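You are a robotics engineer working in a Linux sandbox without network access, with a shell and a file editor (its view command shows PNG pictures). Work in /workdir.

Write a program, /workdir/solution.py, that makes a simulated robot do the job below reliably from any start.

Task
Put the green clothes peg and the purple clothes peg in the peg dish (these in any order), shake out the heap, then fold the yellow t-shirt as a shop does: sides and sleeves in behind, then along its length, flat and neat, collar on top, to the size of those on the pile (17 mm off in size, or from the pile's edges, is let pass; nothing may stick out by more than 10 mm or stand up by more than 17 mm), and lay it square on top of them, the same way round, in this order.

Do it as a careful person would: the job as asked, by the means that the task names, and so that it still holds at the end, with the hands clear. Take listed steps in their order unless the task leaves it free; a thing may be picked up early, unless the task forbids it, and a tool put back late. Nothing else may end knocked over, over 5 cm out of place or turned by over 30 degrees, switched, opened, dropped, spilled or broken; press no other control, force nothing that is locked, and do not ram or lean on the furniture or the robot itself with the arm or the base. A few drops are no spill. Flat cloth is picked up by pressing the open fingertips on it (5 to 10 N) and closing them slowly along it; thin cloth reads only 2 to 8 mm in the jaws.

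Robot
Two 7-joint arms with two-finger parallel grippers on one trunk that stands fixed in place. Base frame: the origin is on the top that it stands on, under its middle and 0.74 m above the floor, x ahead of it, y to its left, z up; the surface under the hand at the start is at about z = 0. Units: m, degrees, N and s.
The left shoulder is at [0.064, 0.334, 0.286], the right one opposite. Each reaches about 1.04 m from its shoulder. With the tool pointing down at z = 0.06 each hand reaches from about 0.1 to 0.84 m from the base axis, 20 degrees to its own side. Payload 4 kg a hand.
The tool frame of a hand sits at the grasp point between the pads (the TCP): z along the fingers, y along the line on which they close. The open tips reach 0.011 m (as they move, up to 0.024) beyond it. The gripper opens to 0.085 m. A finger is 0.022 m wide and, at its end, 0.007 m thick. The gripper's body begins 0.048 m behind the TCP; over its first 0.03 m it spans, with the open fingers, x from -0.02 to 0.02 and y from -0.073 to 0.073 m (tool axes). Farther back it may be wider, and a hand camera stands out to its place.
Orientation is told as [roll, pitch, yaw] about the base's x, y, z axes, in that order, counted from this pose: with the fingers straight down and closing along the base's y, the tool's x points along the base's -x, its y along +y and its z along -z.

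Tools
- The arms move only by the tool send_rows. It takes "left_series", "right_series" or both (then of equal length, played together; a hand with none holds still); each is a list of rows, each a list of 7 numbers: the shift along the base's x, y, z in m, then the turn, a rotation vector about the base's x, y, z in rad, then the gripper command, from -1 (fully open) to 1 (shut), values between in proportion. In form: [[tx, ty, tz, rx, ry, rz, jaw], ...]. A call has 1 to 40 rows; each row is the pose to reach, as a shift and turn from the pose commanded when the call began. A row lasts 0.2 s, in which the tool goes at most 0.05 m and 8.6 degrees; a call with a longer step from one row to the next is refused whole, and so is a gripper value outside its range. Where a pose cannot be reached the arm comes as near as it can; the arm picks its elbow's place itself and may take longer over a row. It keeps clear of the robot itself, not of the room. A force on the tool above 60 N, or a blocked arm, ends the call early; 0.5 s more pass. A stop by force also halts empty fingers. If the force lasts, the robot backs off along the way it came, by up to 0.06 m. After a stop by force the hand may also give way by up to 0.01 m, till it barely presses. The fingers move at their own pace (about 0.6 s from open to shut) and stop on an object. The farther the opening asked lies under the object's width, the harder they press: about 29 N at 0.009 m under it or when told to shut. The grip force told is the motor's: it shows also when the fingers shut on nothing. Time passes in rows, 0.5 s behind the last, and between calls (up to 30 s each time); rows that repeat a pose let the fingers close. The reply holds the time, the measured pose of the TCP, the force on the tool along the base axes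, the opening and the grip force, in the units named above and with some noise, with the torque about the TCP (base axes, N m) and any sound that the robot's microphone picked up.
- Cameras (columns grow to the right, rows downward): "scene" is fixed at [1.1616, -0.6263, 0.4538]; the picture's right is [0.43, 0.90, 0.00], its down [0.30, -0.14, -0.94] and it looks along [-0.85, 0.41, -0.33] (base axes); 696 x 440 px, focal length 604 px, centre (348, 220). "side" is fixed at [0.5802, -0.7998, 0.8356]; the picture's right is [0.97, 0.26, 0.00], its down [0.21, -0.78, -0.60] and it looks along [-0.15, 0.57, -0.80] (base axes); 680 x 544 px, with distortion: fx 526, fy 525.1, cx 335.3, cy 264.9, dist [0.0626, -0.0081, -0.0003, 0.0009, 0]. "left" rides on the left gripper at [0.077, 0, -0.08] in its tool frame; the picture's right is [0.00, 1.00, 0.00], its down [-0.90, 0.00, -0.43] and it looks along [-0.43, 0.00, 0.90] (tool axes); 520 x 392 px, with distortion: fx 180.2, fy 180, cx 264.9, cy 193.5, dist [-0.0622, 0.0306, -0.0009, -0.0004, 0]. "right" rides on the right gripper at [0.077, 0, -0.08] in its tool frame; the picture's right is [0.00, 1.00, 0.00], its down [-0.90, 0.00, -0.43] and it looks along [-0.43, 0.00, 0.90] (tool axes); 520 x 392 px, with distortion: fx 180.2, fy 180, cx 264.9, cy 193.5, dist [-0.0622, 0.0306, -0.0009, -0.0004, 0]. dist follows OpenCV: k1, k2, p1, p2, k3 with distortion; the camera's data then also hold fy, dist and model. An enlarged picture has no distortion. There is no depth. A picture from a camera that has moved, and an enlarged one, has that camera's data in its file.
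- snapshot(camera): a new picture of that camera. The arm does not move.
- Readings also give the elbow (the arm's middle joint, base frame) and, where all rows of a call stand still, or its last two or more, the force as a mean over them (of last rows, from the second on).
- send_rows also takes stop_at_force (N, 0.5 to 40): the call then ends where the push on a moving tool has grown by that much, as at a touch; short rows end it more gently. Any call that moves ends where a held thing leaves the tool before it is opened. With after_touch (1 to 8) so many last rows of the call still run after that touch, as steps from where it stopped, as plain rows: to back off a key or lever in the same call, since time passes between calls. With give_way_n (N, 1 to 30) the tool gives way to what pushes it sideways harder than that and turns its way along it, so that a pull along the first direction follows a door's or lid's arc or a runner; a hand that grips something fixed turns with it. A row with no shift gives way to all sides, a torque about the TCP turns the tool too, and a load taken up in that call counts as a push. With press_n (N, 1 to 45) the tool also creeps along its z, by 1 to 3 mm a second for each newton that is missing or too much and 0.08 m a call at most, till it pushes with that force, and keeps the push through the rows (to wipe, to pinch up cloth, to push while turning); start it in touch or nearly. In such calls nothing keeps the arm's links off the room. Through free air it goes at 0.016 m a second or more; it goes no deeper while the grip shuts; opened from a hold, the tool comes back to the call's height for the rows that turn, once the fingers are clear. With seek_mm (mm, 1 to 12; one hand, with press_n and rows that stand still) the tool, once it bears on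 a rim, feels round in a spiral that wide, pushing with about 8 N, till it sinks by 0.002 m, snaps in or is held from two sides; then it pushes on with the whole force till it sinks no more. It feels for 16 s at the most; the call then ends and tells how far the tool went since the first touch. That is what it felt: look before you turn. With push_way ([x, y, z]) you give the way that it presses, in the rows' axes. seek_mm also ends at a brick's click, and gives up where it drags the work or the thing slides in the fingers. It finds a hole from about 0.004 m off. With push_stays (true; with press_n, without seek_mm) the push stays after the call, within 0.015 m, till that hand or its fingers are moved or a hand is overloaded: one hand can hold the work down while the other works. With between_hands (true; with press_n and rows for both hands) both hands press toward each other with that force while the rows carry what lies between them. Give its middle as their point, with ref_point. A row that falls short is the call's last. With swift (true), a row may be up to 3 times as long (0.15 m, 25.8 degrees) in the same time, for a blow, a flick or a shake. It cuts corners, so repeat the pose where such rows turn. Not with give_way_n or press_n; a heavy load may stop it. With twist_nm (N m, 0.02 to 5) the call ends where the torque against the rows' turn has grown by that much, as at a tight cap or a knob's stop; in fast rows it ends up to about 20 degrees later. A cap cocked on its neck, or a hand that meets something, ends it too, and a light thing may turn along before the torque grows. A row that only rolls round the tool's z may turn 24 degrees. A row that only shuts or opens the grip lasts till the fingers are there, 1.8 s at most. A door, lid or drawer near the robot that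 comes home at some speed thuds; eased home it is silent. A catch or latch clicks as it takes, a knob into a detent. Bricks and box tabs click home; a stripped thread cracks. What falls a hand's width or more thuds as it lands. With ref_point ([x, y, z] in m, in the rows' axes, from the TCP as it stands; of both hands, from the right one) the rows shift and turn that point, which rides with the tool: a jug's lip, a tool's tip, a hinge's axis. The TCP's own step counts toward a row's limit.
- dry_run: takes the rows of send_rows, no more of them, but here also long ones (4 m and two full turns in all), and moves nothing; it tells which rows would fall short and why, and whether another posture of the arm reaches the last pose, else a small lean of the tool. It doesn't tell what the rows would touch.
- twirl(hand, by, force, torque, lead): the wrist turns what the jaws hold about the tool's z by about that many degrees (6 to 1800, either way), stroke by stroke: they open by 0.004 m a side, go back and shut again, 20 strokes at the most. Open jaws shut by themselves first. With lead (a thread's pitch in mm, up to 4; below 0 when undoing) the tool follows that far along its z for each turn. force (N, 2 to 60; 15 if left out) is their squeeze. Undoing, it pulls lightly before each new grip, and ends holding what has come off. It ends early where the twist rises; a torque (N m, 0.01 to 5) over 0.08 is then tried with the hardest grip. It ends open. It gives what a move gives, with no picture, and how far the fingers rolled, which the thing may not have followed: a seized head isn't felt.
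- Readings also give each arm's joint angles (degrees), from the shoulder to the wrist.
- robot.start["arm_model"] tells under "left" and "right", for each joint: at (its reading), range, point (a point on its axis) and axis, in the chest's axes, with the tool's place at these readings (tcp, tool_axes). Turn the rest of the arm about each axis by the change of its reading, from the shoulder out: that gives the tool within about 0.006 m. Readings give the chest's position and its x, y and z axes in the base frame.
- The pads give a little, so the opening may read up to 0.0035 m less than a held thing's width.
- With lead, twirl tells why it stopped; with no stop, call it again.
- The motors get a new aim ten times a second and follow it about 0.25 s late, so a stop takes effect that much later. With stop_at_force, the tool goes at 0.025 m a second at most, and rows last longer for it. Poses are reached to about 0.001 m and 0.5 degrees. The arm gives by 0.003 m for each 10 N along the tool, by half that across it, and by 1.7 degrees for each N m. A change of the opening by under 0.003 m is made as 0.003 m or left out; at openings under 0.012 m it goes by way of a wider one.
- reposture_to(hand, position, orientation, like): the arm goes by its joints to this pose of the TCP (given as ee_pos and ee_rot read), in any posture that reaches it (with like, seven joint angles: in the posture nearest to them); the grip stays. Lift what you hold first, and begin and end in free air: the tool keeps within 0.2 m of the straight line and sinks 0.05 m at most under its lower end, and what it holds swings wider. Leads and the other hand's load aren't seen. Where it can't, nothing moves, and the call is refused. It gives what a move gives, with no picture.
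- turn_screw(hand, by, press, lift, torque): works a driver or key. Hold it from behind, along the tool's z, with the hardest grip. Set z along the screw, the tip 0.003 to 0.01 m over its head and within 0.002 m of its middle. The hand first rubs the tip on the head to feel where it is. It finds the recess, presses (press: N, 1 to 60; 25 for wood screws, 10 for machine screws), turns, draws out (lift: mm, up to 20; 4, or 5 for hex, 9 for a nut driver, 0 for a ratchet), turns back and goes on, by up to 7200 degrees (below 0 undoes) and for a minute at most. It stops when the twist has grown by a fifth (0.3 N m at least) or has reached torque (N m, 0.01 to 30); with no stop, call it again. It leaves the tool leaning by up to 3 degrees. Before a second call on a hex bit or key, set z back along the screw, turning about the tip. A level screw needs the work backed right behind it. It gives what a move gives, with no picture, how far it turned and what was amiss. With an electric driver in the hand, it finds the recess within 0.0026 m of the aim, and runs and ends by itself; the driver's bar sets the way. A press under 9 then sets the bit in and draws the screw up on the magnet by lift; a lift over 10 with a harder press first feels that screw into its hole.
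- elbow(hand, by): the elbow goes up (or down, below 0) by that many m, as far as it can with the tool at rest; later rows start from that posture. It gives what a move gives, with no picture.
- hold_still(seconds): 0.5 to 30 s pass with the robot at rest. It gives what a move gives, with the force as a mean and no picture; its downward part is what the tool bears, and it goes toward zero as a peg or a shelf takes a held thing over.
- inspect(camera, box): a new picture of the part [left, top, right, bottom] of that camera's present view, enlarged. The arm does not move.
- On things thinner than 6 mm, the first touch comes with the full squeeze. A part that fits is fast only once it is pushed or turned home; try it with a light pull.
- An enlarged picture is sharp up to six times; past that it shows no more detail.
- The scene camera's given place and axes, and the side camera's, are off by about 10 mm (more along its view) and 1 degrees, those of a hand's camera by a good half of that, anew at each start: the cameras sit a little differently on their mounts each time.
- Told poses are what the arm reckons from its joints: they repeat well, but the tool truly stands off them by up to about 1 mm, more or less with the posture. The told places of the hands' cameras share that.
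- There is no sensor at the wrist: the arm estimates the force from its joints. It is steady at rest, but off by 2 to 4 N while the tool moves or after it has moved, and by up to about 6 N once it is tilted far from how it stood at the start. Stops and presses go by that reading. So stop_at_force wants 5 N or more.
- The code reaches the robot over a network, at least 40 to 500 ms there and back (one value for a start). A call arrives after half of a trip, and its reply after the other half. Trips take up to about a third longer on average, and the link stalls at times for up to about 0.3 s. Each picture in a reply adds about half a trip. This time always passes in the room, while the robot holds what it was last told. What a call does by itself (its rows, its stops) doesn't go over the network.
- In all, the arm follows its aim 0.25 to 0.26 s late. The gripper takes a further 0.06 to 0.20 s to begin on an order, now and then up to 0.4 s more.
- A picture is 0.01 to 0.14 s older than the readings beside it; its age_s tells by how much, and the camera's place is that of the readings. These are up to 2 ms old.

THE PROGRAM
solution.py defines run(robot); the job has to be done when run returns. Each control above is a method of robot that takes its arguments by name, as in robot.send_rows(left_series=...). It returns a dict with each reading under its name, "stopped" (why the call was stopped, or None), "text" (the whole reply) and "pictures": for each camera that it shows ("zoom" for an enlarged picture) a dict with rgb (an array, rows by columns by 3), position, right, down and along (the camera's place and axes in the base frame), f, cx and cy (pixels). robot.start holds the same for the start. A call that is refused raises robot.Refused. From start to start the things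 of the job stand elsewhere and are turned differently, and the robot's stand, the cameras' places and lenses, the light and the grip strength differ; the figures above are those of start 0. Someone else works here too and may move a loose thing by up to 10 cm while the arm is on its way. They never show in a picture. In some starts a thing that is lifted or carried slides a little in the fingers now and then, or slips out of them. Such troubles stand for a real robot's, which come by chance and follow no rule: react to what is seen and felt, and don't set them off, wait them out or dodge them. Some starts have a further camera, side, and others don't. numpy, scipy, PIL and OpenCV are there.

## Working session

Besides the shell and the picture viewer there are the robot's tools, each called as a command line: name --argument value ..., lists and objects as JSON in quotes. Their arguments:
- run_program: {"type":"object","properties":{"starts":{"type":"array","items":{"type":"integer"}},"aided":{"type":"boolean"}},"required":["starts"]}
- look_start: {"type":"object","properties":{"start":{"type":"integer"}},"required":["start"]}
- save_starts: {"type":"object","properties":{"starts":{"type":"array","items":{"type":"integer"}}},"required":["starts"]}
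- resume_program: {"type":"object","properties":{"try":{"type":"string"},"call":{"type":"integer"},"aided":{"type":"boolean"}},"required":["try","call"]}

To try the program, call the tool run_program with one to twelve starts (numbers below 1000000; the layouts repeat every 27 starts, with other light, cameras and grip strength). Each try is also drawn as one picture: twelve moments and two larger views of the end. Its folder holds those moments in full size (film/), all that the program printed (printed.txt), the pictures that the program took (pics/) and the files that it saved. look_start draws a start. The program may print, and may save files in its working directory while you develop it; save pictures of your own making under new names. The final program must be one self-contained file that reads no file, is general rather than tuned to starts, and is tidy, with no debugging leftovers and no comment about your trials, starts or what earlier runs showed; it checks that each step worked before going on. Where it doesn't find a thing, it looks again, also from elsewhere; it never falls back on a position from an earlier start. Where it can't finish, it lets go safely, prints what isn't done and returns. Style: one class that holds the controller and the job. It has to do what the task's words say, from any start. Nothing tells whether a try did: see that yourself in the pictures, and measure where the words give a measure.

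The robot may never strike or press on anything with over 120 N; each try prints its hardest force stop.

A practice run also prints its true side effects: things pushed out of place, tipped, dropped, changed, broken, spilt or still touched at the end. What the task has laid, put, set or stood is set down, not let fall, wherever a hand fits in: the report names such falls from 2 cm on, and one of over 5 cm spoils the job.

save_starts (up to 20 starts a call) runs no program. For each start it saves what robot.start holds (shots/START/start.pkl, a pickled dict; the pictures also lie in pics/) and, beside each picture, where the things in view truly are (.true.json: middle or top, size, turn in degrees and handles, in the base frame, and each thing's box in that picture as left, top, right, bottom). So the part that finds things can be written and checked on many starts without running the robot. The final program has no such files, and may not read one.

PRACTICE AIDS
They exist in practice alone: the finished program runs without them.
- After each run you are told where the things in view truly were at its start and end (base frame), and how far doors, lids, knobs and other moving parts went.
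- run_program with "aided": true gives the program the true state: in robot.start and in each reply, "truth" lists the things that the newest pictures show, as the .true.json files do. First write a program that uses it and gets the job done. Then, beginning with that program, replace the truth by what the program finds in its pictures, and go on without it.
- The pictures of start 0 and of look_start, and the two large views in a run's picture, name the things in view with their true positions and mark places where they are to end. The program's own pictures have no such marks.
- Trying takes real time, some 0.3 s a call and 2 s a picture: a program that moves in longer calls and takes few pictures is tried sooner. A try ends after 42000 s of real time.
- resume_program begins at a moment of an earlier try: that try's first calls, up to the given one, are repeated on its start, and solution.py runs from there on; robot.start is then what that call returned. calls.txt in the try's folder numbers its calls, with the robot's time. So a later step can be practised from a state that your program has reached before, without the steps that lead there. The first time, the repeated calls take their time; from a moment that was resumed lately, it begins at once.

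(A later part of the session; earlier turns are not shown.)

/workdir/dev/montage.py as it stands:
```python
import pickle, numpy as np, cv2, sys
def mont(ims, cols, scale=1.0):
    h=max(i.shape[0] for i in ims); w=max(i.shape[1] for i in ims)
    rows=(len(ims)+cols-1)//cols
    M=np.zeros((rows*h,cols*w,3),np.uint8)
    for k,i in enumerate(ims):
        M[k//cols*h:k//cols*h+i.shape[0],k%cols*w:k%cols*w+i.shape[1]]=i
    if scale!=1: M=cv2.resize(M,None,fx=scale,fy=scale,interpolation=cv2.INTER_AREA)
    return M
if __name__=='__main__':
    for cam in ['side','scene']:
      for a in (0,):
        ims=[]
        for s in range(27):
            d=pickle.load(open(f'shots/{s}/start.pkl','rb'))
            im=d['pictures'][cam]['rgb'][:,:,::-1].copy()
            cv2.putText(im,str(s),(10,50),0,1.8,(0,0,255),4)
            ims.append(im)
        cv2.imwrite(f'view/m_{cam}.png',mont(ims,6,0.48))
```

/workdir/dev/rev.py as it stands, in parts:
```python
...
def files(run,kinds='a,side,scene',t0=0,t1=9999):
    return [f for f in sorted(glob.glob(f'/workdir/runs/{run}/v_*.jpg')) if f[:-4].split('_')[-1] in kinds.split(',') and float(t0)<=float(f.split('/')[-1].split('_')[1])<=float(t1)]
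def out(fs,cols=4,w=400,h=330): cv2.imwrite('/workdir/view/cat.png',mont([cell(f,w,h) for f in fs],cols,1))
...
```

```bash
cd /workdir && ls dev; for s in 94 65; do echo == $s; grep -v '^\[[0-9]*s t=[0-9.]*\]    \(go\|approach\)' runs/012_start$s/log.txt | awk '{print substr($0,1,260)}' | tail -n 75; done
```

```text
base.py
build.py
cat.py
core.py
e1.py
e2.py
e3.py
e4.py
fake.py
geo.py
layouts.py
lg
lib.py
mock.py
montage.py
rev.py
sol_e2.py
tops.py
truths.py
== 94
[3076s t=259.2] span 0.45882525721105694
[3107s t=260.8]    draw_out 1 l [0.551, -0.242, 0.42, 24.66, -24.817, 75.782, 0.0] F[-1.4, 0.4, 0.9] g0.0024 r [0.119, -0.127, 0.42, 0.0, 0.0, 255.782, 0.0] F[-0.5, 0.6, -1.1] g0.0028
[3185s t=264.5]    draw_out 8 l [0.551, -0.242, 0.42, 24.66, -24.817, 75.782, 0.0] F[0.3, -0.8, 1.4] g0.0024 r [0.119, -0.127, 0.42, 0.0, 0.0, 255.782, 0.0] F[0.2, 1.9, 0.7] g0.0028
[3188s t=264.5] TRUTH {'centre': [0.338, -0.185, 0.302], 'corners': [[0.546, -0.254, 0.425], [0.554, -0.219, 0.426], [0.125, -0.107, 0.425], [0.118, -0.142, 0.412]], 'top_z': 0.436, 'own_corners': [[0.193, -0.138, 0.1], [0.479, -0.217, 0.106], [0.551, -0.238, 
[3256s t=268.1]    draw_out 9 l [0.587, -0.11, 0.194, 7.888, -3.767, 75.782, 0.0] F[-0.1, -0.3, 1.4] g0.0024 r [0.155, 0.006, 0.194, 0.0, 0.0, 255.782, 0.0] F[0.8, 2.5, 2.1] g0.0028
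[3317s t=270.6]    draw_out 9 l [0.639, 0.086, 0.005, 0.0, 0.0, 75.782, 0.0] F[-0.4, -0.2, 1.4] g0.0024 r [0.207, 0.202, 0.005, 2.947, 11.632, 255.782, 0.0] F[-0.5, 1.4, 0.8] g0.0028
[3369s t=273.6]    release 8 l [0.65, 0.127, 0.085, 0.0, 0.0, 75.782, 0.024] F[-0.9, -0.1, -0.2] g0.0244 r [0.218, 0.242, 0.086, -1.395, 18.922, 255.782, 0.024] F[-0.3, 2.2, -1.2] g0.024
[3397s t=278.7] TRUTH {'centre': [0.406, 0.064, 0.007], 'corners': [[0.504, -0.159, 0.008], [0.661, 0.125, 0.008], [0.221, 0.252, 0.009], [0.212, -0.1, 0.014]], 'top_z': 0.026, 'own_corners': [[0.22, -0.095, 0.009], [0.504, -0.15, 0.002], [0.651, 0.117, 0.001]
[3399s t=278.7] shirt [ 0.3589 -0.1344 77.5659] body [0.0025 0.1291 0.1369] sleeves 0.035073195631450255 0.06628283959140364 hem True up True [(0.69, 0.31, 0.301, 107, 114, 0.084), (2.56, 0.228, 0.217, 123, 92, 0.052)]
[3402s t=278.7] lay 1.557480552664954 [array([ 0.4962, -0.1356, 77.9544]), array([ 0.2263, -0.0824, 76.3413])] [   0.5691    0.2291 -135.    ]
[3430s t=290.5] edge left -0.022086242581453867 -0.024
[3432s t=290.5] edge right -0.021724288776295862 -0.024
[3440s t=291.7]    pinch 2 l [0.222, -0.1, 0.025, 0.0, 0.0, 166.341, 0.034] F[-2.4, -0.8, 1.6] g0.034 r [0.492, -0.153, 0.025, 0.0, 0.0, 167.954, 0.034] F[0.1, 1.0, 1.6] g0.034
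[3473s t=292.9]    pinch 3 l [0.222, -0.1, 0.002, 0.0, 0.0, 166.341, 0.034] F[-1.2, 0.7, 5.7] g0.0344 r [0.492, -0.153, 0.002, 0.0, 0.0, 167.954, 0.034] F[0.8, 1.3, 2.0] g0.0344
[3571s t=294.5]    pinch 5 l [0.226, -0.083, 0.002, 0.0, 0.0, 166.341, 0.0] F[-1.4, -0.6, 6.2] g0.0028 r [0.496, -0.137, 0.002, 0.0, 0.0, 167.954, 0.0] F[-1.6, 0.1, 0.3] g0.0032
[3759s t=298.3]    draw_out 16 l [0.149, 0.004, 0.47, -0.37, -8.477, 132.501, 0.0] F[-1.2, 1.2, 0.0] g0.0024 r [0.344, -0.191, 0.47, 8.484, -0.131, 134.114, 0.0] F[-1.1, 0.4, -0.3] g0.0028
[3794s t=299.3]    draw_out 1 l [0.141, 0.012, 0.47, -0.37, -8.477, 132.501, 0.0] F[1.5, -1.0, -0.5] g0.0024 r [0.352, -0.199, 0.47, 8.484, -0.131, 134.114, 0.0] F[-1.3, 1.7, 0.2] g0.0028
[3794s t=299.3] span 0.29800000000000004
[3820s t=300.1]    draw_out 1 l [0.146, 0.008, 0.47, -0.37, -8.477, 132.501, 0.0] F[-1.6, -0.6, 0.7] g0.0024 r [0.348, -0.194, 0.47, 8.484, -0.131, 134.114, 0.0] F[-0.6, 0.3, 0.3] g0.0028
[3823s t=300.1] TRUTH {'centre': [0.254, -0.097, 0.258], 'corners': [[0.371, -0.246, 0.127], [0.4, -0.189, 0.112], [0.149, 0.047, 0.117], [0.097, 0.005, 0.137]], 'top_z': 0.484, 'own_corners': [[0.135, 0.018, 0.473], [0.355, -0.209, 0.47], [0.361, -0.242, 0.12
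[3977s t=303.3]    draw_out 11 l [0.308, 0.17, 0.214, 0.0, 0.0, 132.501, 0.0] F[0.0, -1.1, -0.6] g0.0024 r [0.51, -0.032, 0.214, 0.479, 0.464, 134.114, 0.0] F[-2.9, 1.5, 0.5] g0.0028
[4075s t=305.9]    draw_out 10 l [0.468, 0.33, 0.005, 0.0, 0.0, 132.501, 0.0] F[1.1, -1.8, 2.1] g0.0028 r [0.67, 0.128, 0.005, 8.615, 8.353, 134.114, 0.0] F[-2.0, 1.1, 0.4] g0.0028
[4166s t=308.1]    release 8 l [0.498, 0.36, 0.085, 0.0, 0.0, 132.501, 0.024] F[0.1, 0.0, 0.3] g0.0236 r [0.7, 0.158, 0.09, 17.231, 16.706, 134.114, 0.024] F[0.8, 0.8, -1.9] g0.024
[4215s t=313.4] TRUTH {'centre': [0.442, 0.091, 0.004], 'corners': [[0.534, -0.16, 0.005], [0.705, 0.146, 0.009], [0.486, 0.365, 0.009], [0.206, 0.164, 0.005]], 'top_z': 0.033, 'own_corners': [[0.486, 0.365, 0.009], [0.7, 0.141, 0.017], [0.534, -0.16, 0.005], 
[4217s t=313.4] shirt [  0.6002   0.2552 225.4096] body [0.0025 0.0074 0.0192] sleeves 0.012461449004616659 0.027370550399059997 hem True up False [(0.47, 0.31, 0.306, 107, 104, 0.128), (2.76, 0.3, 0.282, 100, 136, 0.016)]
[4217s t=313.4] fold 0.01690095271003595 [array([  0.6832,   0.1431, 135.4096]), array([  0.5317,  -0.1297, 135.4096])]
[4237s t=326.5] edge left -0.021924805536113895 -0.022
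[4239s t=326.5] edge right -0.025434971142480205 -0.022
[4242s t=327.8]    pinch 2 l [0.695, 0.131, 0.025, 0.0, 0.0, 225.41, 0.032] F[-0.4, -0.1, -0.1] g0.0324 r [0.544, -0.142, 0.025, 0.0, 0.0, 225.41, 0.032] F[-0.7, -0.5, -0.6] g0.0324
[4286s t=328.9]    pinch 3 l [0.695, 0.131, 0.002, 0.0, 0.0, 225.41, 0.032] F[1.7, -0.5, 5.1] g0.0324 r [0.544, -0.142, 0.002, 0.0, 0.0, 225.41, 0.032] F[-0.3, 2.7, 0.6] g0.0324
[4361s t=330.5]    pinch 5 l [0.684, 0.142, 0.002, 0.0, 0.0, 225.41, 0.0] F[0.5, -1.8, 5.1] g0.0068 r [0.532, -0.13, 0.002, 0.0, 0.0, 225.41, 0.0] F[0.5, 0.4, -1.2] g0.0024
[4474s t=332.5]    fold 6 l [0.648, 0.178, 0.042, 0.0, 0.0, 225.41, 0.0] F[0.6, -1.9, 1.5] g0.002 r [0.437, -0.036, 0.105, 0.0, 0.0, 225.41, 0.0] F[-0.6, 0.5, -0.3] g0.0024
[4478s t=332.5] TRUTH {'centre': [0.435, 0.1, 0.012], 'corners': [[0.409, -0.117, 0.013], [0.678, 0.184, 0.013], [0.487, 0.364, 0.009], [0.206, 0.164, 0.005]], 'top_z': 0.12, 'own_corners': [[0.487, 0.364, 0.009], [0.654, 0.185, 0.037], [0.423, -0.051, 0.109],
[4535s t=334.6]    fold 6 l [0.612, 0.213, 0.009, 10.682, -10.53, 225.41, 0.0] F[0.0, -1.6, 3.0] g0.002 r [0.342, 0.058, 0.009, 10.682, -10.53, 225.41, 0.0] F[0.1, 2.5, 1.8] g0.0024
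[4573s t=337.4]    release 7 l [0.586, 0.239, 0.092, 10.682, -10.53, 225.41, 0.024] F[-0.1, 1.0, 0.3] g0.024 r [0.315, 0.084, 0.092, 10.682, -10.53, 225.41, 0.024] F[-1.7, 0.5, 0.4] g0.0244
[4618s t=342.4]    press 10 r [0.39, -0.078, 0.064, 0.0, 0.0, 225.41, 0.0] F[-1.4, 0.7, 1.5] g0.0
[4649s t=346.1] TRUTH {'centre': [0.422, 0.113, 0.006], 'corners': [[0.37, -0.103, 0.005], [0.667, 0.195, 0.005], [0.487, 0.364, 0.009], [0.206, 0.164, 0.005]], 'top_z': 0.032, 'own_corners': [[0.487, 0.364, 0.009], [0.619, 0.22, 0.006], [0.33, 0.053, 0.016], 
[4651s t=346.1] side -1 -0.088 [  0.5995   0.2619 226.6627] [[-0.0932, 0.1559], [-0.0931, 0.1578], [-0.0903, 0.1595], [-0.0886, 0.2046], [-0.0881, 0.2206], [-0.0896, 0.1445]]
[4651s t=346.1] fold 0.01524519649206165 [array([  0.488 ,   0.3418, 316.6627]), array([  0.2366,   0.1601, 316.6627])]
[4671s t=354.8] edge left -0.0191864313883983 -0.022
[4672s t=354.8] edge right -0.025568230254595144 -0.022
[4678s t=356.8]    pinch 2 l [0.476, 0.353, 0.025, 0.0, 0.0, 226.663, 0.032] F[-0.2, 0.1, -0.6] g0.0332 r [0.224, 0.172, 0.025, 0.0, 0.0, 226.663, 0.032] F[-1.3, 1.6, -0.7] g0.0316
[4715s t=358.0]    pinch 3 l [0.476, 0.353, 0.002, 0.0, 0.0, 226.663, 0.032] F[-0.9, 0.0, 6.0] g0.0332 r [0.224, 0.172, 0.002, 0.0, 0.0, 226.663, 0.032] F[-1.4, 0.9, 0.4] g0.032
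[4821s t=360.3]    pinch 5 l [0.487, 0.342, 0.002, 0.0, 0.0, 226.663, 0.0] F[-1.0, -1.5, 6.4] g0.0024 r [0.236, 0.161, 0.002, 0.0, 0.0, 226.663, 0.0] F[-2.2, 1.4, 1.0] g0.0028
[4873s t=361.9]    fold 5 l [0.522, 0.31, 0.04, 0.0, 0.0, 226.663, 0.0] F[-0.3, 0.6, 0.0] g0.0024 r [0.313, 0.088, 0.083, 0.0, 0.0, 226.663, 0.0] F[0.3, 1.3, 0.3] g0.0028
[4876s t=361.9] TRUTH {'centre': [0.43, 0.106, 0.012], 'corners': [[0.37, -0.102, 0.006], [0.667, 0.195, 0.005], [0.531, 0.334, 0.004], [0.247, 0.05, 0.011]], 'top_z': 0.099, 'own_corners': [[0.528, 0.315, 0.051], [0.619, 0.22, 0.006], [0.33, 0.054, 0.017], [0
[4939s t=363.8]    fold 5 l [0.556, 0.278, 0.009, -10.91, 10.294, 226.663, 0.0] F[-0.8, -1.5, 0.9] g0.0024 r [0.389, 0.016, 0.009, -10.91, 10.294, 226.663, 0.0] F[-0.6, 1.9, 1.1] g0.0028
[5000s t=365.8]    release 7 l [0.583, 0.252, 0.092, -10.91, 10.294, 226.663, 0.024] F[0.3, -1.2, -0.7] g0.0244 r [0.416, -0.009, 0.092, -10.91, 10.294, 226.663, 0.024] F[-0.4, -0.4, 1.5] g0.0236
[5049s t=370.7]    press 10 r [0.273, 0.04, 0.064, 0.0, 0.0, 226.663, 0.0] F[-2.2, 1.6, 1.1] g0.0
[5068s t=374.6] TRUTH {'centre': [0.442, 0.094, 0.007], 'corners': [[0.374, -0.106, 0.006], [0.668, 0.194, 0.005], [0.541, 0.321, 0.011], [0.256, 0.019, 0.005]], 'top_z': 0.035, 'own_corners': [[0.574, 0.272, 0.015], [0.62, 0.219, 0.006], [0.341, 0.045, 0.018]
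[5069s t=374.6] side 1 0.08908190969191043 [  0.6111   0.2501 224.6373] [[-0.0797, 0.0999], [-0.0812, 0.1022], [-0.0843, 0.0982], [-0.0861, 0.0968], [-0.0887, 0.0993], [-0.0914, 0.101]]
[5070s t=374.6] fold 0.6393728845544236 [array([  0.3625,  -0.0805, 404.6373]), array([  0.275 ,   0.0241, 404.6373])]
[5097s t=383.9] edge left -0.027598990111986223 -0.024
[5099s t=383.9] edge right -0.026140048774418858 -0.024
[5102s t=385.2]    pinch 2 l [0.35, -0.093, 0.025, 0.0, 0.0, 134.637, 0.034] F[0.1, -1.2, 0.3] g0.034 r [0.262, 0.012, 0.028, 12.647, -12.808, 314.637, 0.034] F[-1.5, 1.7, 0.8] g0.034
[5123s t=386.4]    pinch 3 l [0.35, -0.093, 0.002, 0.0, 0.0, 134.637, 0.034] F[-1.4, -1.0, 8.6] g0.0344 r [0.262, 0.012, 0.005, 12.647, -12.808, 314.637, 0.034] F[-1.3, 1.2, 4.2] g0.034
[5168s t=388.0]    pinch 5 l [0.362, -0.081, 0.002, 0.0, 0.0, 134.637, 0.0] F[0.5, -1.1, 4.8] g0.002 r [0.274, 0.023, 0.005, 12.647, -12.808, 314.637, 0.0] F[-0.6, 0.1, 3.2] g0.0
[5198s t=389.4]    pinch 4 l [0.35, -0.093, 0.06, 0.0, 0.0, 134.637, 0.034] F[0.7, -2.3, 1.0] g0.034 r [0.262, 0.012, 0.063, 12.647, -12.808, 314.637, 0.034] F[-1.4, 2.0, 0.4] g0.034
[5232s t=396.9] TRUTH {'centre': [0.442, 0.093, 0.007], 'corners': [[0.373, -0.106, 0.004], [0.668, 0.193, 0.006], [0.539, 0.32, 0.011], [0.256, 0.018, 0.006]], 'top_z': 0.038, 'own_corners': [[0.572, 0.271, 0.015], [0.62, 0.218, 0.006], [0.341, 0.043, 0.018],
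[5234s t=396.9] fold 0.6279684459057091 [array([  0.3665,  -0.0766, 404.6373]), array([  0.2739,   0.0231, 404.6373])]
[5265s t=406.5] edge left -0.021942249176575102 -0.024
[5267s t=406.5] edge right -0.02402324653401116 -0.024
[5274s t=407.7]    pinch 2 l [0.354, -0.089, 0.025, 0.0, 0.0, 134.637, 0.034] F[0.0, 0.2, 1.0] g0.034 r [0.261, 0.01, 0.028, 12.647, -12.808, 314.637, 0.034] F[-0.4, 3.6, -0.5] g0.0344
[5305s t=408.9]    pinch 3 l [0.354, -0.089, 0.002, 0.0, 0.0, 134.637, 0.034] F[-1.7, -0.9, 9.3] g0.0344 r [0.261, 0.01, 0.005, 12.647, -12.808, 314.637, 0.034] F[-0.3, 1.0, 3.4] g0.0344
[5364s t=410.5]    pinch 5 l [0.366, -0.077, 0.002, 0.0, 0.0, 134.637, 0.0] F[-0.4, -1.6, 7.5] g0.0024 r [0.273, 0.022, 0.005, 12.647, -12.808, 314.637, 0.0] F[0.1, 2.9, 0.4] g0.0
[5441s t=411.9]    pinch 4 l [0.354, -0.089, 0.06, 0.0, 0.0, 134.637, 0.034] F[-0.5, 0.1, 0.2] g0.0344 r [0.261, 0.01, 0.063, 12.647, -12.808, 314.637, 0.034] F[-1.8, 2.0, -0.5] g0.034
[5498s t=419.4] TRUTH {'centre': [0.441, 0.091, 0.007], 'corners': [[0.373, -0.108, 0.003], [0.667, 0.192, 0.006], [0.538, 0.319, 0.011], [0.257, 0.016, 0.007]], 'top_z': 0.037, 'own_corners': [[0.571, 0.27, 0.015], [0.619, 0.217, 0.006], [0.34, 0.042, 0.018],
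[5501s t=419.4] fold 0.6278848673947118 [array([  0.3663,  -0.0768, 404.6373]), array([  0.2742,   0.0234, 404.6373])]
[5540s t=428.8] edge left -0.023356434410427913 -0.024
[5542s t=428.8] edge right -0.024734814761309006 -0.024
[5555s t=430.1]    pinch 2 l [0.353, -0.089, 0.025, 0.0, 0.0, 134.637, 0.034] F[-0.7, -1.0, -0.6] g0.034 r [0.261, 0.011, 0.028, 12.647, -12.808, 314.637, 0.034] F[-2.1, 1.8, 0.6] g0.0336
[5593s t=431.3]    pinch 3 l [0.353, -0.089, 0.002, 0.0, 0.0, 134.637, 0.034] F[0.2, -0.1, 9.8] g0.0344 r [0.261, 0.011, 0.005, 12.647, -12.808, 314.637, 0.034] F[-2.6, 0.2, 4.3] g0.0336
[5670s t=432.9]    pinch 5 l [0.366, -0.078, 0.002, 0.0, 0.0, 134.637, 0.0] F[-1.8, -1.3, 6.9] g0.0024 r [0.273, 0.023, 0.005, 12.647, -12.808, 314.637, 0.0] F[-1.1, -0.2, 1.8] g0.0
[5755s t=434.4]    pinch 4 l [0.353, -0.089, 0.06, 0.0, 0.0, 134.637, 0.034] F[-1.0, 0.2, 0.5] g0.0344 r [0.261, 0.011, 0.063, 12.647, -12.808, 314.637, 0.034] F[-1.2, 2.3, 0.3] g0.034
[5790s t=442.1] TRUTH {'centre': [0.44, 0.089, 0.007], 'corners': [[0.372, -0.108, 0.002], [0.665, 0.189, 0.006], [0.536, 0.316, 0.011], [0.257, 0.015, 0.007]], 'top_z': 0.037, 'own_corners': [[0.569, 0.267, 0.015], [0.617, 0.214, 0.006], [0.34, 0.041, 0.018],
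== 65
[2847s t=246.6]    draw_out 11 l [0.384, 0.432, 0.47, 8.479, 0.318, 137.147, 0.0] F[0.3, -1.0, -2.3] g0.0025 r [0.582, 0.234, 0.47, 28.882, 31.077, 308.966, 0.0] F[0.2, 0.9, 1.1] g0.0028
[2867s t=247.7]    draw_out 1 l [0.378, 0.439, 0.47, 8.479, 0.318, 137.147, 0.0] F[1.5, 0.4, -1.7] g0.0025 r [0.589, 0.228, 0.47, 28.882, 31.077, 308.966, 0.0] F[-0.6, 2.4, 1.3] g0.0028
[2867s t=247.7] span 0.298
[2888s t=248.6]    draw_out 1 l [0.382, 0.434, 0.47, 8.479, 0.318, 137.147, 0.0] F[0.6, 2.0, -1.3] g0.0025 r [0.584, 0.232, 0.47, 28.882, 31.077, 308.966, 0.0] F[1.5, 0.9, 1.0] g0.0028
[2894s t=248.6] TRUTH {'centre': [0.487, 0.327, 0.258], 'corners': [[0.582, 0.202, 0.128], [0.653, 0.234, 0.138], [0.363, 0.468, 0.14], [0.34, 0.393, 0.109]], 'top_z': 0.484, 'own_corners': [[0.594, 0.222, 0.469], [0.378, 0.439, 0.471], [0.363, 0.468, 0.14], [
[3006s t=252.8]    draw_out 11 l [0.22, 0.272, 0.214, -0.524, 1.396, 137.147, 0.0] F[0.7, 0.8, -0.5] g0.0025 r [0.422, 0.07, 0.214, 0.0, 0.0, 308.966, 0.0] F[-0.1, 2.2, 0.3] g0.0025
[3138s t=258.8]    draw_out 10 l [0.06, 0.112, 0.005, -17.277, 7.843, 137.147, 0.0] F[1.8, 1.5, 3.7] g0.0025 r [0.262, -0.09, 0.005, -4.665, -3.773, 308.966, 0.0] F[0.8, 1.3, 1.3] g0.0025
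[3183s t=261.4]    release 9 l [0.03, 0.082, 0.091, -37.998, -5.67, 137.147, 0.024] F[1.3, 2.4, 0.6] g0.0244 r [0.232, -0.12, 0.086, -4.665, -3.773, 308.966, 0.024] F[-0.8, 1.2, -1.1] g0.0235
[3209s t=267.3] TRUTH {'centre': [0.291, 0.134, 0.005], 'corners': [[0.239, -0.133, 0.002], [0.515, 0.044, 0.01], [0.2, 0.371, 0.009], [0.03, 0.1, 0.02]], 'top_z': 0.034, 'own_corners': [[0.242, -0.129, 0.01], [0.033, 0.092, 0.015], [0.2, 0.37, 0.001], [0.509,
[3211s t=267.3] shirt [ 0.1288 -0.0265 44.3036] body [0.0022 0.0067 0.0207] sleeves 0.004577418048020854 0.030773568360043288 hem True up False [(0.57, 0.318, 0.311, 99, 101, 0.157), (2.53, 0.306, 0.285, 106, 131, 0.021)]
[3211s t=267.3] fold 0.5420586404105688 [array([  0.0531,   0.0906, -45.6964]), array([  0.2021,   0.3396, -45.6964])]
[3229s t=276.3] edge left -0.02831656025832245 -0.022
[3231s t=276.3] edge right -0.016253659999984224 -0.022
[3234s t=278.0]    pinch 2 l [0.19, 0.352, 0.03, -21.469, -20.954, 224.304, 0.032] F[-0.8, 2.6, -0.9] g0.0325 r [0.041, 0.103, 0.026, -4.294, -4.191, 224.304, 0.032] F[-0.9, 1.4, 0.8] g0.0325
[3250s t=279.3]    pinch 3 l [0.19, 0.352, 0.007, -21.469, -20.954, 224.304, 0.032] F[-0.1, 2.7, 2.1] g0.0325 r [0.041, 0.103, 0.003, -4.294, -4.191, 224.304, 0.032] F[-0.5, 0.7, 6.4] g0.0328
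[3289s t=281.0]    pinch 5 l [0.201, 0.34, 0.007, -21.469, -20.954, 224.304, 0.0] F[0.4, 3.0, -0.9] g0.002 r [0.052, 0.091, 0.003, -4.294, -4.191, 224.304, 0.0] F[-1.6, 2.4, 1.5] g0.0025
[3333s t=283.1]    fold 6 l [0.288, 0.252, 0.097, 0.0, 0.0, 224.304, 0.0] F[0.0, 1.1, -0.3] g0.002 r [0.087, 0.056, 0.041, -8.588, -8.382, 224.304, 0.0] F[0.7, 2.1, -0.3] g0.0025
[3338s t=283.1] TRUTH {'centre': [0.298, 0.124, 0.013], 'corners': [[0.241, -0.135, 0.002], [0.514, 0.044, 0.01], [0.324, 0.338, 0.014], [0.057, 0.04, 0.013]], 'top_z': 0.111, 'own_corners': [[0.244, -0.13, 0.01], [0.073, 0.044, 0.053], [0.292, 0.266, 0.104], 
[3384s t=285.2]    fold 5 l [0.374, 0.164, 0.009, -10.477, 10.735, 224.304, 0.0] F[0.6, 2.0, 1.3] g0.002 r [0.121, 0.021, 0.009, -14.771, 6.544, 224.304, 0.0] F[-0.5, 1.5, 0.9] g0.0025
[3420s t=287.5]    release 7 l [0.399, 0.137, 0.092, -10.477, 10.735, 224.304, 0.024] F[-0.6, 0.7, -0.9] g0.0241 r [0.147, -0.006, 0.092, -14.771, 6.544, 224.304, 0.024] F[-0.6, 1.0, 0.4] g0.0244
[3442s t=291.5] TRUTH {'centre': [0.311, 0.111, 0.007], 'corners': [[0.241, -0.135, 0.002], [0.514, 0.044, 0.01], [0.382, 0.318, 0.003], [0.068, 0.032, 0.008]], 'top_z': 0.04, 'own_corners': [[0.244, -0.131, 0.01], [0.113, -0.002, 0.009], [0.39, 0.163, 0.022],
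[3444s t=291.5] side -1 -0.088 [ 0.1275 -0.0318 45.3457] [[-0.0885, 0.155], [-0.0837, 0.1577], [-0.0817, 0.16], [-0.0806, 0.2001], [-0.0816, 0.214], [-0.0783, 0.1426]]
[3444s t=291.5] fold 0.19372274241946122 [array([  0.2397,  -0.1108, 135.3457]), array([  0.4875,   0.0579, 135.3457])]
[3465s t=300.1] edge left -0.02335543061159114 -0.022
[3468s t=300.1] edge right -0.022644070389339178 -0.022
[3492s t=301.6]    pinch 2 l [0.5, 0.046, 0.025, 0.0, 0.0, 45.346, 0.032] F[0.0, 1.2, -0.5] g0.0319 r [0.252, -0.123, 0.026, -4.217, -4.268, 225.346, 0.032] F[-0.5, 1.4, 1.5] g0.0325
[3557s t=302.9]    pinch 3 l [0.5, 0.046, 0.002, 0.0, 0.0, 45.346, 0.032] F[-1.1, 0.2, 4.5] g0.0325 r [0.252, -0.123, 0.003, -4.217, -4.268, 225.346, 0.032] F[0.4, 0.2, 4.2] g0.0325
[3660s t=304.7]    pinch 5 l [0.488, 0.057, 0.002, 0.0, 0.0, 45.346, 0.0] F[0.4, 1.1, 1.2] g0.0048 r [0.24, -0.111, 0.003, -4.217, -4.268, 225.346, 0.0] F[1.8, 0.3, 2.5] g0.0025
[3759s t=306.9]    fold 4 l [0.418, 0.126, 0.077, 0.0, 0.0, 45.346, 0.0] F[-0.1, 1.2, -2.0] g0.0028 r [0.212, -0.083, 0.034, 0.0, 0.0, 225.346, 0.0] F[-0.1, 0.1, 0.2] g0.0025
[3768s t=306.9] TRUTH {'centre': [0.305, 0.116, 0.013], 'corners': [[0.21, -0.11, 0.012], [0.484, 0.18, 0.014], [0.382, 0.318, 0.003], [0.069, 0.031, 0.007]], 'top_z': 0.092, 'own_corners': [[0.201, -0.093, 0.041], [0.115, -0.003, 0.009], [0.389, 0.162, 0.021]
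[3846s t=309.1]    fold 5 l [0.349, 0.194, 0.009, -6.3, -10.645, 45.346, 0.0] F[1.4, 1.1, 1.7] g0.0031 r [0.184, -0.056, 0.009, 10.67, -10.542, 225.346, 0.0] F[0.1, 1.2, 2.7] g0.0025
[3956s t=311.2]    release 7 l [0.323, 0.22, 0.09, -10.568, -6.428, 45.346, 0.024] F[0.4, 1.4, -1.0] g0.0241 r [0.157, -0.03, 0.092, 10.67, -10.542, 225.346, 0.024] F[-0.4, 1.8, 0.1] g0.0244
[3982s t=316.2] TRUTH {'centre': [0.284, 0.139, 0.009], 'corners': [[0.208, -0.098, 0.006], [0.455, 0.273, 0.002], [0.355, 0.337, 0.003], [0.068, 0.028, 0.005]], 'top_z': 0.04, 'own_corners': [[0.169, -0.055, 0.013], [0.116, -0.004, 0.009], [0.362, 0.189, 0.01
[3984s t=316.2] side 1 0.096 [ 0.1389 -0.0367 50.7738] [[-0.0958, 0.0925], [-0.092, 0.095], [-0.0901, 0.0956], [-0.0892, 0.0922], [-0.0894, 0.0921], [-0.0854, 0.0864]]
[3985s t=316.2] fold 0.770268926886117 [array([  0.3369,   0.3095, 230.7738]), array([  0.4357,   0.2155, 230.7738])]
[4005s t=324.9] edge left -0.03799005270526274 -0.038
[4006s t=324.9] edge right -0.03448029505646506 -0.038
[4030s t=326.6]    pinch 2 l [0.353, 0.329, 0.026, -4.648, 3.794, 140.774, 0.048] F[0.7, 0.5, -0.5] g0.0479 r [0.452, 0.235, 0.029, -18.592, 15.177, 140.774, 0.048] F[-0.7, 1.8, -0.6] g0.0479
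[4072s t=327.9]    pinch 3 l [0.353, 0.329, 0.003, -4.648, 3.794, 140.774, 0.048] F[0.6, 1.7, 6.3] g0.0487 r [0.452, 0.235, 0.006, -18.592, 15.177, 140.774, 0.048] F[0.6, 0.9, 4.6] g0.0484
[4193s t=329.6]    pinch 5 l [0.338, 0.31, 0.003, -4.648, 3.794, 140.774, 0.0] F[0.8, 0.9, 3.2] g0.0036 r [0.436, 0.216, 0.006, -18.592, 15.177, 140.774, 0.0] F[0.0, 2.8, 2.6] g0.0008
[4288s t=331.1]    pinch 4 l [0.353, 0.329, 0.061, -4.648, 3.794, 140.774, 0.048] F[-0.6, 0.2, 0.3] g0.0479 r [0.452, 0.235, 0.064, -18.592, 15.177, 140.774, 0.048] F[0.9, 0.8, -1.5] g0.0476
[4332s t=336.4] TRUTH {'centre': [0.29, 0.15, 0.008], 'corners': [[0.213, -0.084, 0.006], [0.462, 0.275, 0.002], [0.352, 0.341, 0.008], [0.074, 0.041, 0.006]], 'top_z': 0.039, 'own_corners': [[0.174, -0.041, 0.013], [0.122, 0.01, 0.009], [0.368, 0.197, 0.018],
[4334s t=336.4] fold 0.7524271541179741 [array([  0.3388,   0.3118, 230.7738]), array([  0.4391,   0.2197, 230.7738])]
[4358s t=344.4] edge left -0.03939709169434651 -0.038
[4360s t=344.4] edge right -0.03448029505646506 -0.038
[4379s t=346.2]    pinch 2 l [0.355, 0.331, 0.026, -4.648, 3.794, 140.774, 0.048] F[1.1, 1.2, -1.5] g0.0479 r [0.455, 0.239, 0.029, -18.592, 15.177, 140.774, 0.048] F[0.3, 0.3, -0.2] g0.0476
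[4431s t=347.5]    pinch 3 l [0.355, 0.331, 0.003, -4.648, 3.794, 140.774, 0.048] F[-0.8, 2.4, 7.2] g0.0487 r [0.455, 0.239, 0.006, -18.592, 15.177, 140.774, 0.048] F[0.4, -0.7, 5.5] g0.0479
[4523s t=349.7]    pinch 5 l [0.339, 0.313, 0.003, -4.648, 3.794, 140.774, 0.0] F[1.5, 2.1, 6.4] g0.0053 r [0.44, 0.22, 0.006, -18.592, 15.177, 140.774, 0.0] F[1.8, 3.7, 2.4] g0.0031
[4592s t=351.8]    fold 7 l [0.228, 0.177, 0.117, 0.0, 0.0, 140.774, 0.0] F[1.7, 2.5, 0.3] g0.0045 r [0.334, 0.091, 0.112, -13.944, 11.383, 140.774, 0.0] F[0.7, 2.2, -1.1] g0.0031
[4599s t=351.8] TRUTH {'centre': [0.261, 0.112, 0.029], 'corners': [[0.213, -0.083, 0.005], [0.382, 0.123, 0.042], [0.243, 0.236, 0.032], [0.074, 0.043, 0.004]], 'top_z': 0.14, 'own_corners': [[0.175, -0.04, 0.013], [0.122, 0.011, 0.009], [0.315, 0.121, 0.034]
[4728s t=354.6]    fold 7 l [0.118, 0.041, 0.018, -2.751, 6.118, 140.774, 0.0] F[0.8, 1.5, -0.5] g0.0045 r [0.228, -0.039, 0.018, -17.548, 25.943, 140.774, 0.0] F[0.7, 2.9, 1.7] g0.0036
[4819s t=356.8]    release 7 l [0.095, 0.013, 0.099, -6.545, 1.47, 140.774, 0.024] F[0.2, 2.6, -2.8] g0.0235 r [0.205, -0.067, 0.1, -22.196, 29.738, 140.774, 0.024] F[0.1, 1.7, -0.4] g0.0235
[4847s t=361.6] TRUTH {'centre': [0.211, 0.057, 0.014], 'corners': [[0.209, -0.094, 0.002], [0.34, 0.074, 0.022], [0.186, 0.184, 0.012], [0.064, 0.027, 0.013]], 'top_z': 0.039, 'own_corners': [[0.167, -0.053, 0.009], [0.111, -0.002, 0.01], [0.243, 0.044, 0.013
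[4866s t=366.6] pile [ 0.5204 -0.154  87.0972] [0.1822 0.222 ] board [ 0.5162 -0.2163 86.6981]
[4866s t=366.6] packet [  0.2046   0.0485 233.4193] [0.1944 0.2164] 0.5666859763596657
[4885s t=371.5] edge left -0.037383372976161455 -0.035
[4922s t=373.6]    pinch 2 l [0.261, 0.125, 0.026, -4.818, 3.576, 143.419, 0.045] F[0.7, 0.3, -1.3] g0.0451
[4976s t=374.8]    pinch 3 l [0.261, 0.125, 0.003, -4.818, 3.576, 143.419, 0.045] F[-1.0, -0.1, 9.8] g0.0465
[5054s t=376.7]    pinch 5 l [0.248, 0.107, 0.003, -4.818, 3.576, 143.419, 0.0] F[2.4, 4.0, 8.8] g0.0039
[5171s t=380.4]    stack 14 l [0.495, 0.178, 0.06, 0.0, 0.0, 118.565, 0.0] F[1.4, 0.5, -0.9] g0.0039
[5290s t=383.6]    stack 13 l [0.662, 0.171, 0.06, 0.0, 0.0, 76.051, 0.0] F[1.1, 2.4, -0.5] g0.0036
[5515s t=387.0]    stack 13 l [0.532, 0.072, 0.06, 5.992, -0.304, -2.903, 0.0] F[0.2, 2.1, -1.5] g0.0036
[5529s t=387.0] TRUTH {'centre': [0.526, 0.125, 0.022], 'corners': [[0.452, 0.037, 0.058], [0.618, 0.052, 0.051], [0.608, 0.25, 0.014], [0.419, 0.226, 0.002]], 'top_z': 0.077, 'own_corners': [[0.479, 0.23, 0.008], [0.554, 0.236, 0.01], [0.498, 0.109, 0.011], [
[5641s t=389.1]    stack 4 l [0.528, -0.007, 0.104, 0.0, 0.0, -2.903, 0.0] F[0.2, 1.9, -1.9] g0.0036
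[5651s t=389.1] TRUTH {'centre': [0.525, 0.031, 0.043], 'corners': [[0.613, -0.038, 0.084], [0.625, 0.128, 0.014], [0.435, 0.138, 0.002], [0.442, -0.032, 0.085]], 'top_z': 0.123, 'own_corners': [[0.494, 0.132, 0.007], [0.569, 0.125, 0.01], [0.495, 0.018, 0.036
[5847s t=392.1]    stack 9 l [0.517, -0.227, 0.062, 5.688, -6.296, -2.903, 0.0] F[-0.2, 2.8, -0.3] g0.0036
[5861s t=392.1] TRUTH {'centre': [0.515, -0.146, 0.065], 'corners': [[0.429, -0.237, 0.068], [0.609, -0.226, 0.071], [0.604, -0.018, 0.047], [0.429, -0.018, 0.039]], 'top_z': 0.093, 'own_corners': [[0.485, -0.024, 0.054], [0.548, -0.026, 0.055], [0.484, -0.156
[5964s t=395.0]    release 8 l [0.514, -0.277, 0.144, 17.673, -6.904, -2.903, 0.03] F[0.6, 1.6, -2.9] g0.0297
[6001s t=402.8] TRUTH {'centre': [0.515, -0.15, 0.066], 'corners': [[0.427, -0.24, 0.06], [0.61, -0.231, 0.066], [0.603, -0.018, 0.045], [0.429, -0.018, 0.038]], 'top_z': 0.096, 'own_corners': [[0.484, -0.023, 0.054], [0.548, -0.027, 0.054], [0.484, -0.158, 0.
[6003s t=402.8] placed [-0.0004  0.0127] 2.917550873564437 [0.1766 0.2284]
[6071s t=414.4]    press 10 l [0.453, -0.056, 0.122, 18.0, 0.005, 0.015, 0.0] F[-0.4, 1.4, -1.0] g0.0 r [0.589, -0.056, 0.122, 0.0, 0.0, 180.015, 0.0] F[-0.6, 0.2, 0.2] g0.0
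[6125s t=419.7]    press 10 l [0.453, -0.236, 0.122, 18.0, 0.005, 0.015, 0.0] F[-0.2, 1.2, -2.1] g0.0 r [0.589, -0.236, 0.122, 0.0, 0.0, 180.015, 0.0] F[-0.7, 1.9, 0.2] g0.0
[6184s t=428.3]    press 10 r [0.521, -0.231, 0.122, 0.0, 0.0, 180.015, 0.0] F[-0.1, 1.6, -1.5] g0.0
[6202s t=431.7] TRUTH {'centre': [0.515, -0.15, 0.065], 'corners': [[0.427, -0.24, 0.056], [0.61, -0.233, 0.061], [0.603, -0.019, 0.043], [0.428, -0.019, 0.037]], 'top_z': 0.096, 'own_corners': [[0.484, -0.023, 0.053], [0.548, -0.027, 0.054], [0.484, -0.158, 0
[6205s t=431.7] pressed [-0.0003  0.014 ] 3.630734891092345 [0.1773 0.2293]
```

```bash
cd /workdir && python3 - <<'E'
import sys; sys.path.insert(0,'dev')
from rev import *
fs=files('012_start94','a,side,scene',370,400)+files('012_start16','a,side,scene',465,500)
print(len(fs)); out(fs,3,600,480)
E
grep -E 'pinch|edge|fold' runs/012_start16/log.txt | tail -n 22 | cut -c1-220; ls runs/012_start94/pics | tail -n 20
```

```text
12
[6202s t=459.1]    fold 4 l [0.3, 0.024, 0.009, 21.68, 2.644, 81.009, 0.0] F[0.1, -1.1, 0.5] g0.0027 r [0.304, -0.234, 0.009, 1.088, -12.321, 261.009, 0.0] F[-0.4, 1.8, 2.4] g0.0023
[6305s t=470.7] fold 0.5883284244786542 [array([  0.2437,   0.1513, 260.0944]), array([  0.3793,   0.1375, 260.0944])]
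[6334s t=481.3] edge left -0.038168679973418294 -0.038
[6335s t=481.3] edge right -0.03405628426536466 -0.038
[6343s t=482.4]    pinch 2 l [0.384, 0.162, 0.028, -17.732, 3.096, 170.094, 0.048] F[-1.4, 0.6, 1.8] g0.0491 r [0.248, 0.176, 0.025, 0.0, 0.0, 350.094, 0.048] F[1.5, 0.6, 1.6] g0.0491
[6367s t=483.6]    pinch 3 l [0.384, 0.162, 0.005, -17.732, 3.096, 170.094, 0.048] F[-1.3, 1.0, 6.6] g0.0496 r [0.248, 0.176, 0.002, 0.0, 0.0, 350.094, 0.048] F[-0.4, 2.4, 9.4] g0.0496
[6429s t=485.7]    pinch 5 l [0.379, 0.139, 0.005, -17.732, 3.096, 170.094, 0.0] F[-0.6, -0.4, 5.0] g0.0 r [0.244, 0.152, 0.002, 0.0, 0.0, 350.094, 0.0] F[2.5, 1.8, 6.8] g0.004
[6462s t=487.0]    pinch 4 l [0.384, 0.162, 0.063, -17.732, 3.096, 170.094, 0.048] F[-0.9, 0.4, 2.1] g0.0477 r [0.248, 0.176, 0.06, 0.0, 0.0, 350.094, 0.048] F[1.9, 0.1, 1.9] g0.0483
[6496s t=495.7] fold 0.5728702568068376 [array([  0.243 ,   0.1477, 260.0944]), array([  0.3808,   0.1463, 260.0944])]
[6524s t=505.8] edge left -0.04013886471149708 -0.038
[6525s t=505.8] edge right -0.03405628426536466 -0.038
[6532s t=507.6]    pinch 2 l [0.385, 0.171, 0.028, -17.732, 3.096, 170.094, 0.048] F[-0.3, 1.4, 1.8] g0.0481 r [0.247, 0.172, 0.025, 0.0, 0.0, 350.094, 0.048] F[0.4, 0.7, 0.3] g0.0483
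[6550s t=508.8]    pinch 3 l [0.385, 0.171, 0.005, -17.732, 3.096, 170.094, 0.048] F[-2.4, 0.1, 7.6] g0.0481 r [0.247, 0.172, 0.002, 0.0, 0.0, 350.094, 0.048] F[1.6, -2.2, 5.9] g0.0487
[6603s t=510.9]    pinch 5 l [0.381, 0.147, 0.005, -17.732, 3.096, 170.094, 0.0] F[-0.8, -0.7, 4.7] g0.0 r [0.243, 0.149, 0.002, 0.0, 0.0, 350.094, 0.0] F[0.0, 1.5, 4.4] g0.0048
[6633s t=512.4]    pinch 4 l [0.385, 0.171, 0.063, -17.732, 3.096, 170.094, 0.048] F[-0.6, 0.8, 1.0] g0.0481 r [0.247, 0.172, 0.06, 0.0, 0.0, 350.094, 0.048] F[2.3, 1.9, 1.6] g0.0481
[6666s t=521.0] fold 0.5719789883589347 [array([  0.2428,   0.1461, 260.0944]), array([  0.3811,   0.1477, 260.0944])]
[6701s t=531.8] edge left -0.03996683847960101 -0.038
[6703s t=531.8] edge right -0.03307119189632528 -0.038
[6707s t=533.0]    pinch 2 l [0.385, 0.172, 0.028, -17.732, 3.096, 170.094, 0.048] F[-1.5, 0.6, 1.3] g0.0473 r [0.247, 0.171, 0.025, 0.0, 0.0, 350.094, 0.048] F[0.3, 0.7, 1.9] g0.0483
[6730s t=534.1]    pinch 3 l [0.385, 0.172, 0.005, -17.732, 3.096, 170.094, 0.048] F[-1.8, -0.2, 9.5] g0.0477 r [0.247, 0.171, 0.002, 0.0, 0.0, 350.094, 0.048] F[0.9, 0.2, 6.9] g0.0487
[6779s t=535.7]    pinch 5 l [0.381, 0.149, 0.005, -17.732, 3.096, 170.094, 0.0] F[-1.2, 0.5, 6.5] g0.0 r [0.243, 0.147, 0.002, 0.0, 0.0, 350.094, 0.0] F[0.6, -0.7, 6.7] g0.0048
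[6809s t=537.2]    pinch 4 l [0.385, 0.172, 0.063, -17.732, 3.096, 170.094, 0.048] F[-0.8, -0.3, 2.1] g0.0481 r [0.247, 0.171, 0.06, 0.0, 0.0, 350.094, 0.048] F[-0.5, -0.1, 2.2] g0.0481
275_left.json
275_left.png
276_zoom.json
276_zoom.png
277_zoom.json
277_zoom.png
278_zoom.json
278_zoom.png
282_left.json
282_left.png
283_right.json
283_right.png
290_left.json
290_left.png
291_zoom.json
291_zoom.png
292_zoom.json
292_zoom.png
293_zoom.json
293_zoom.png
```

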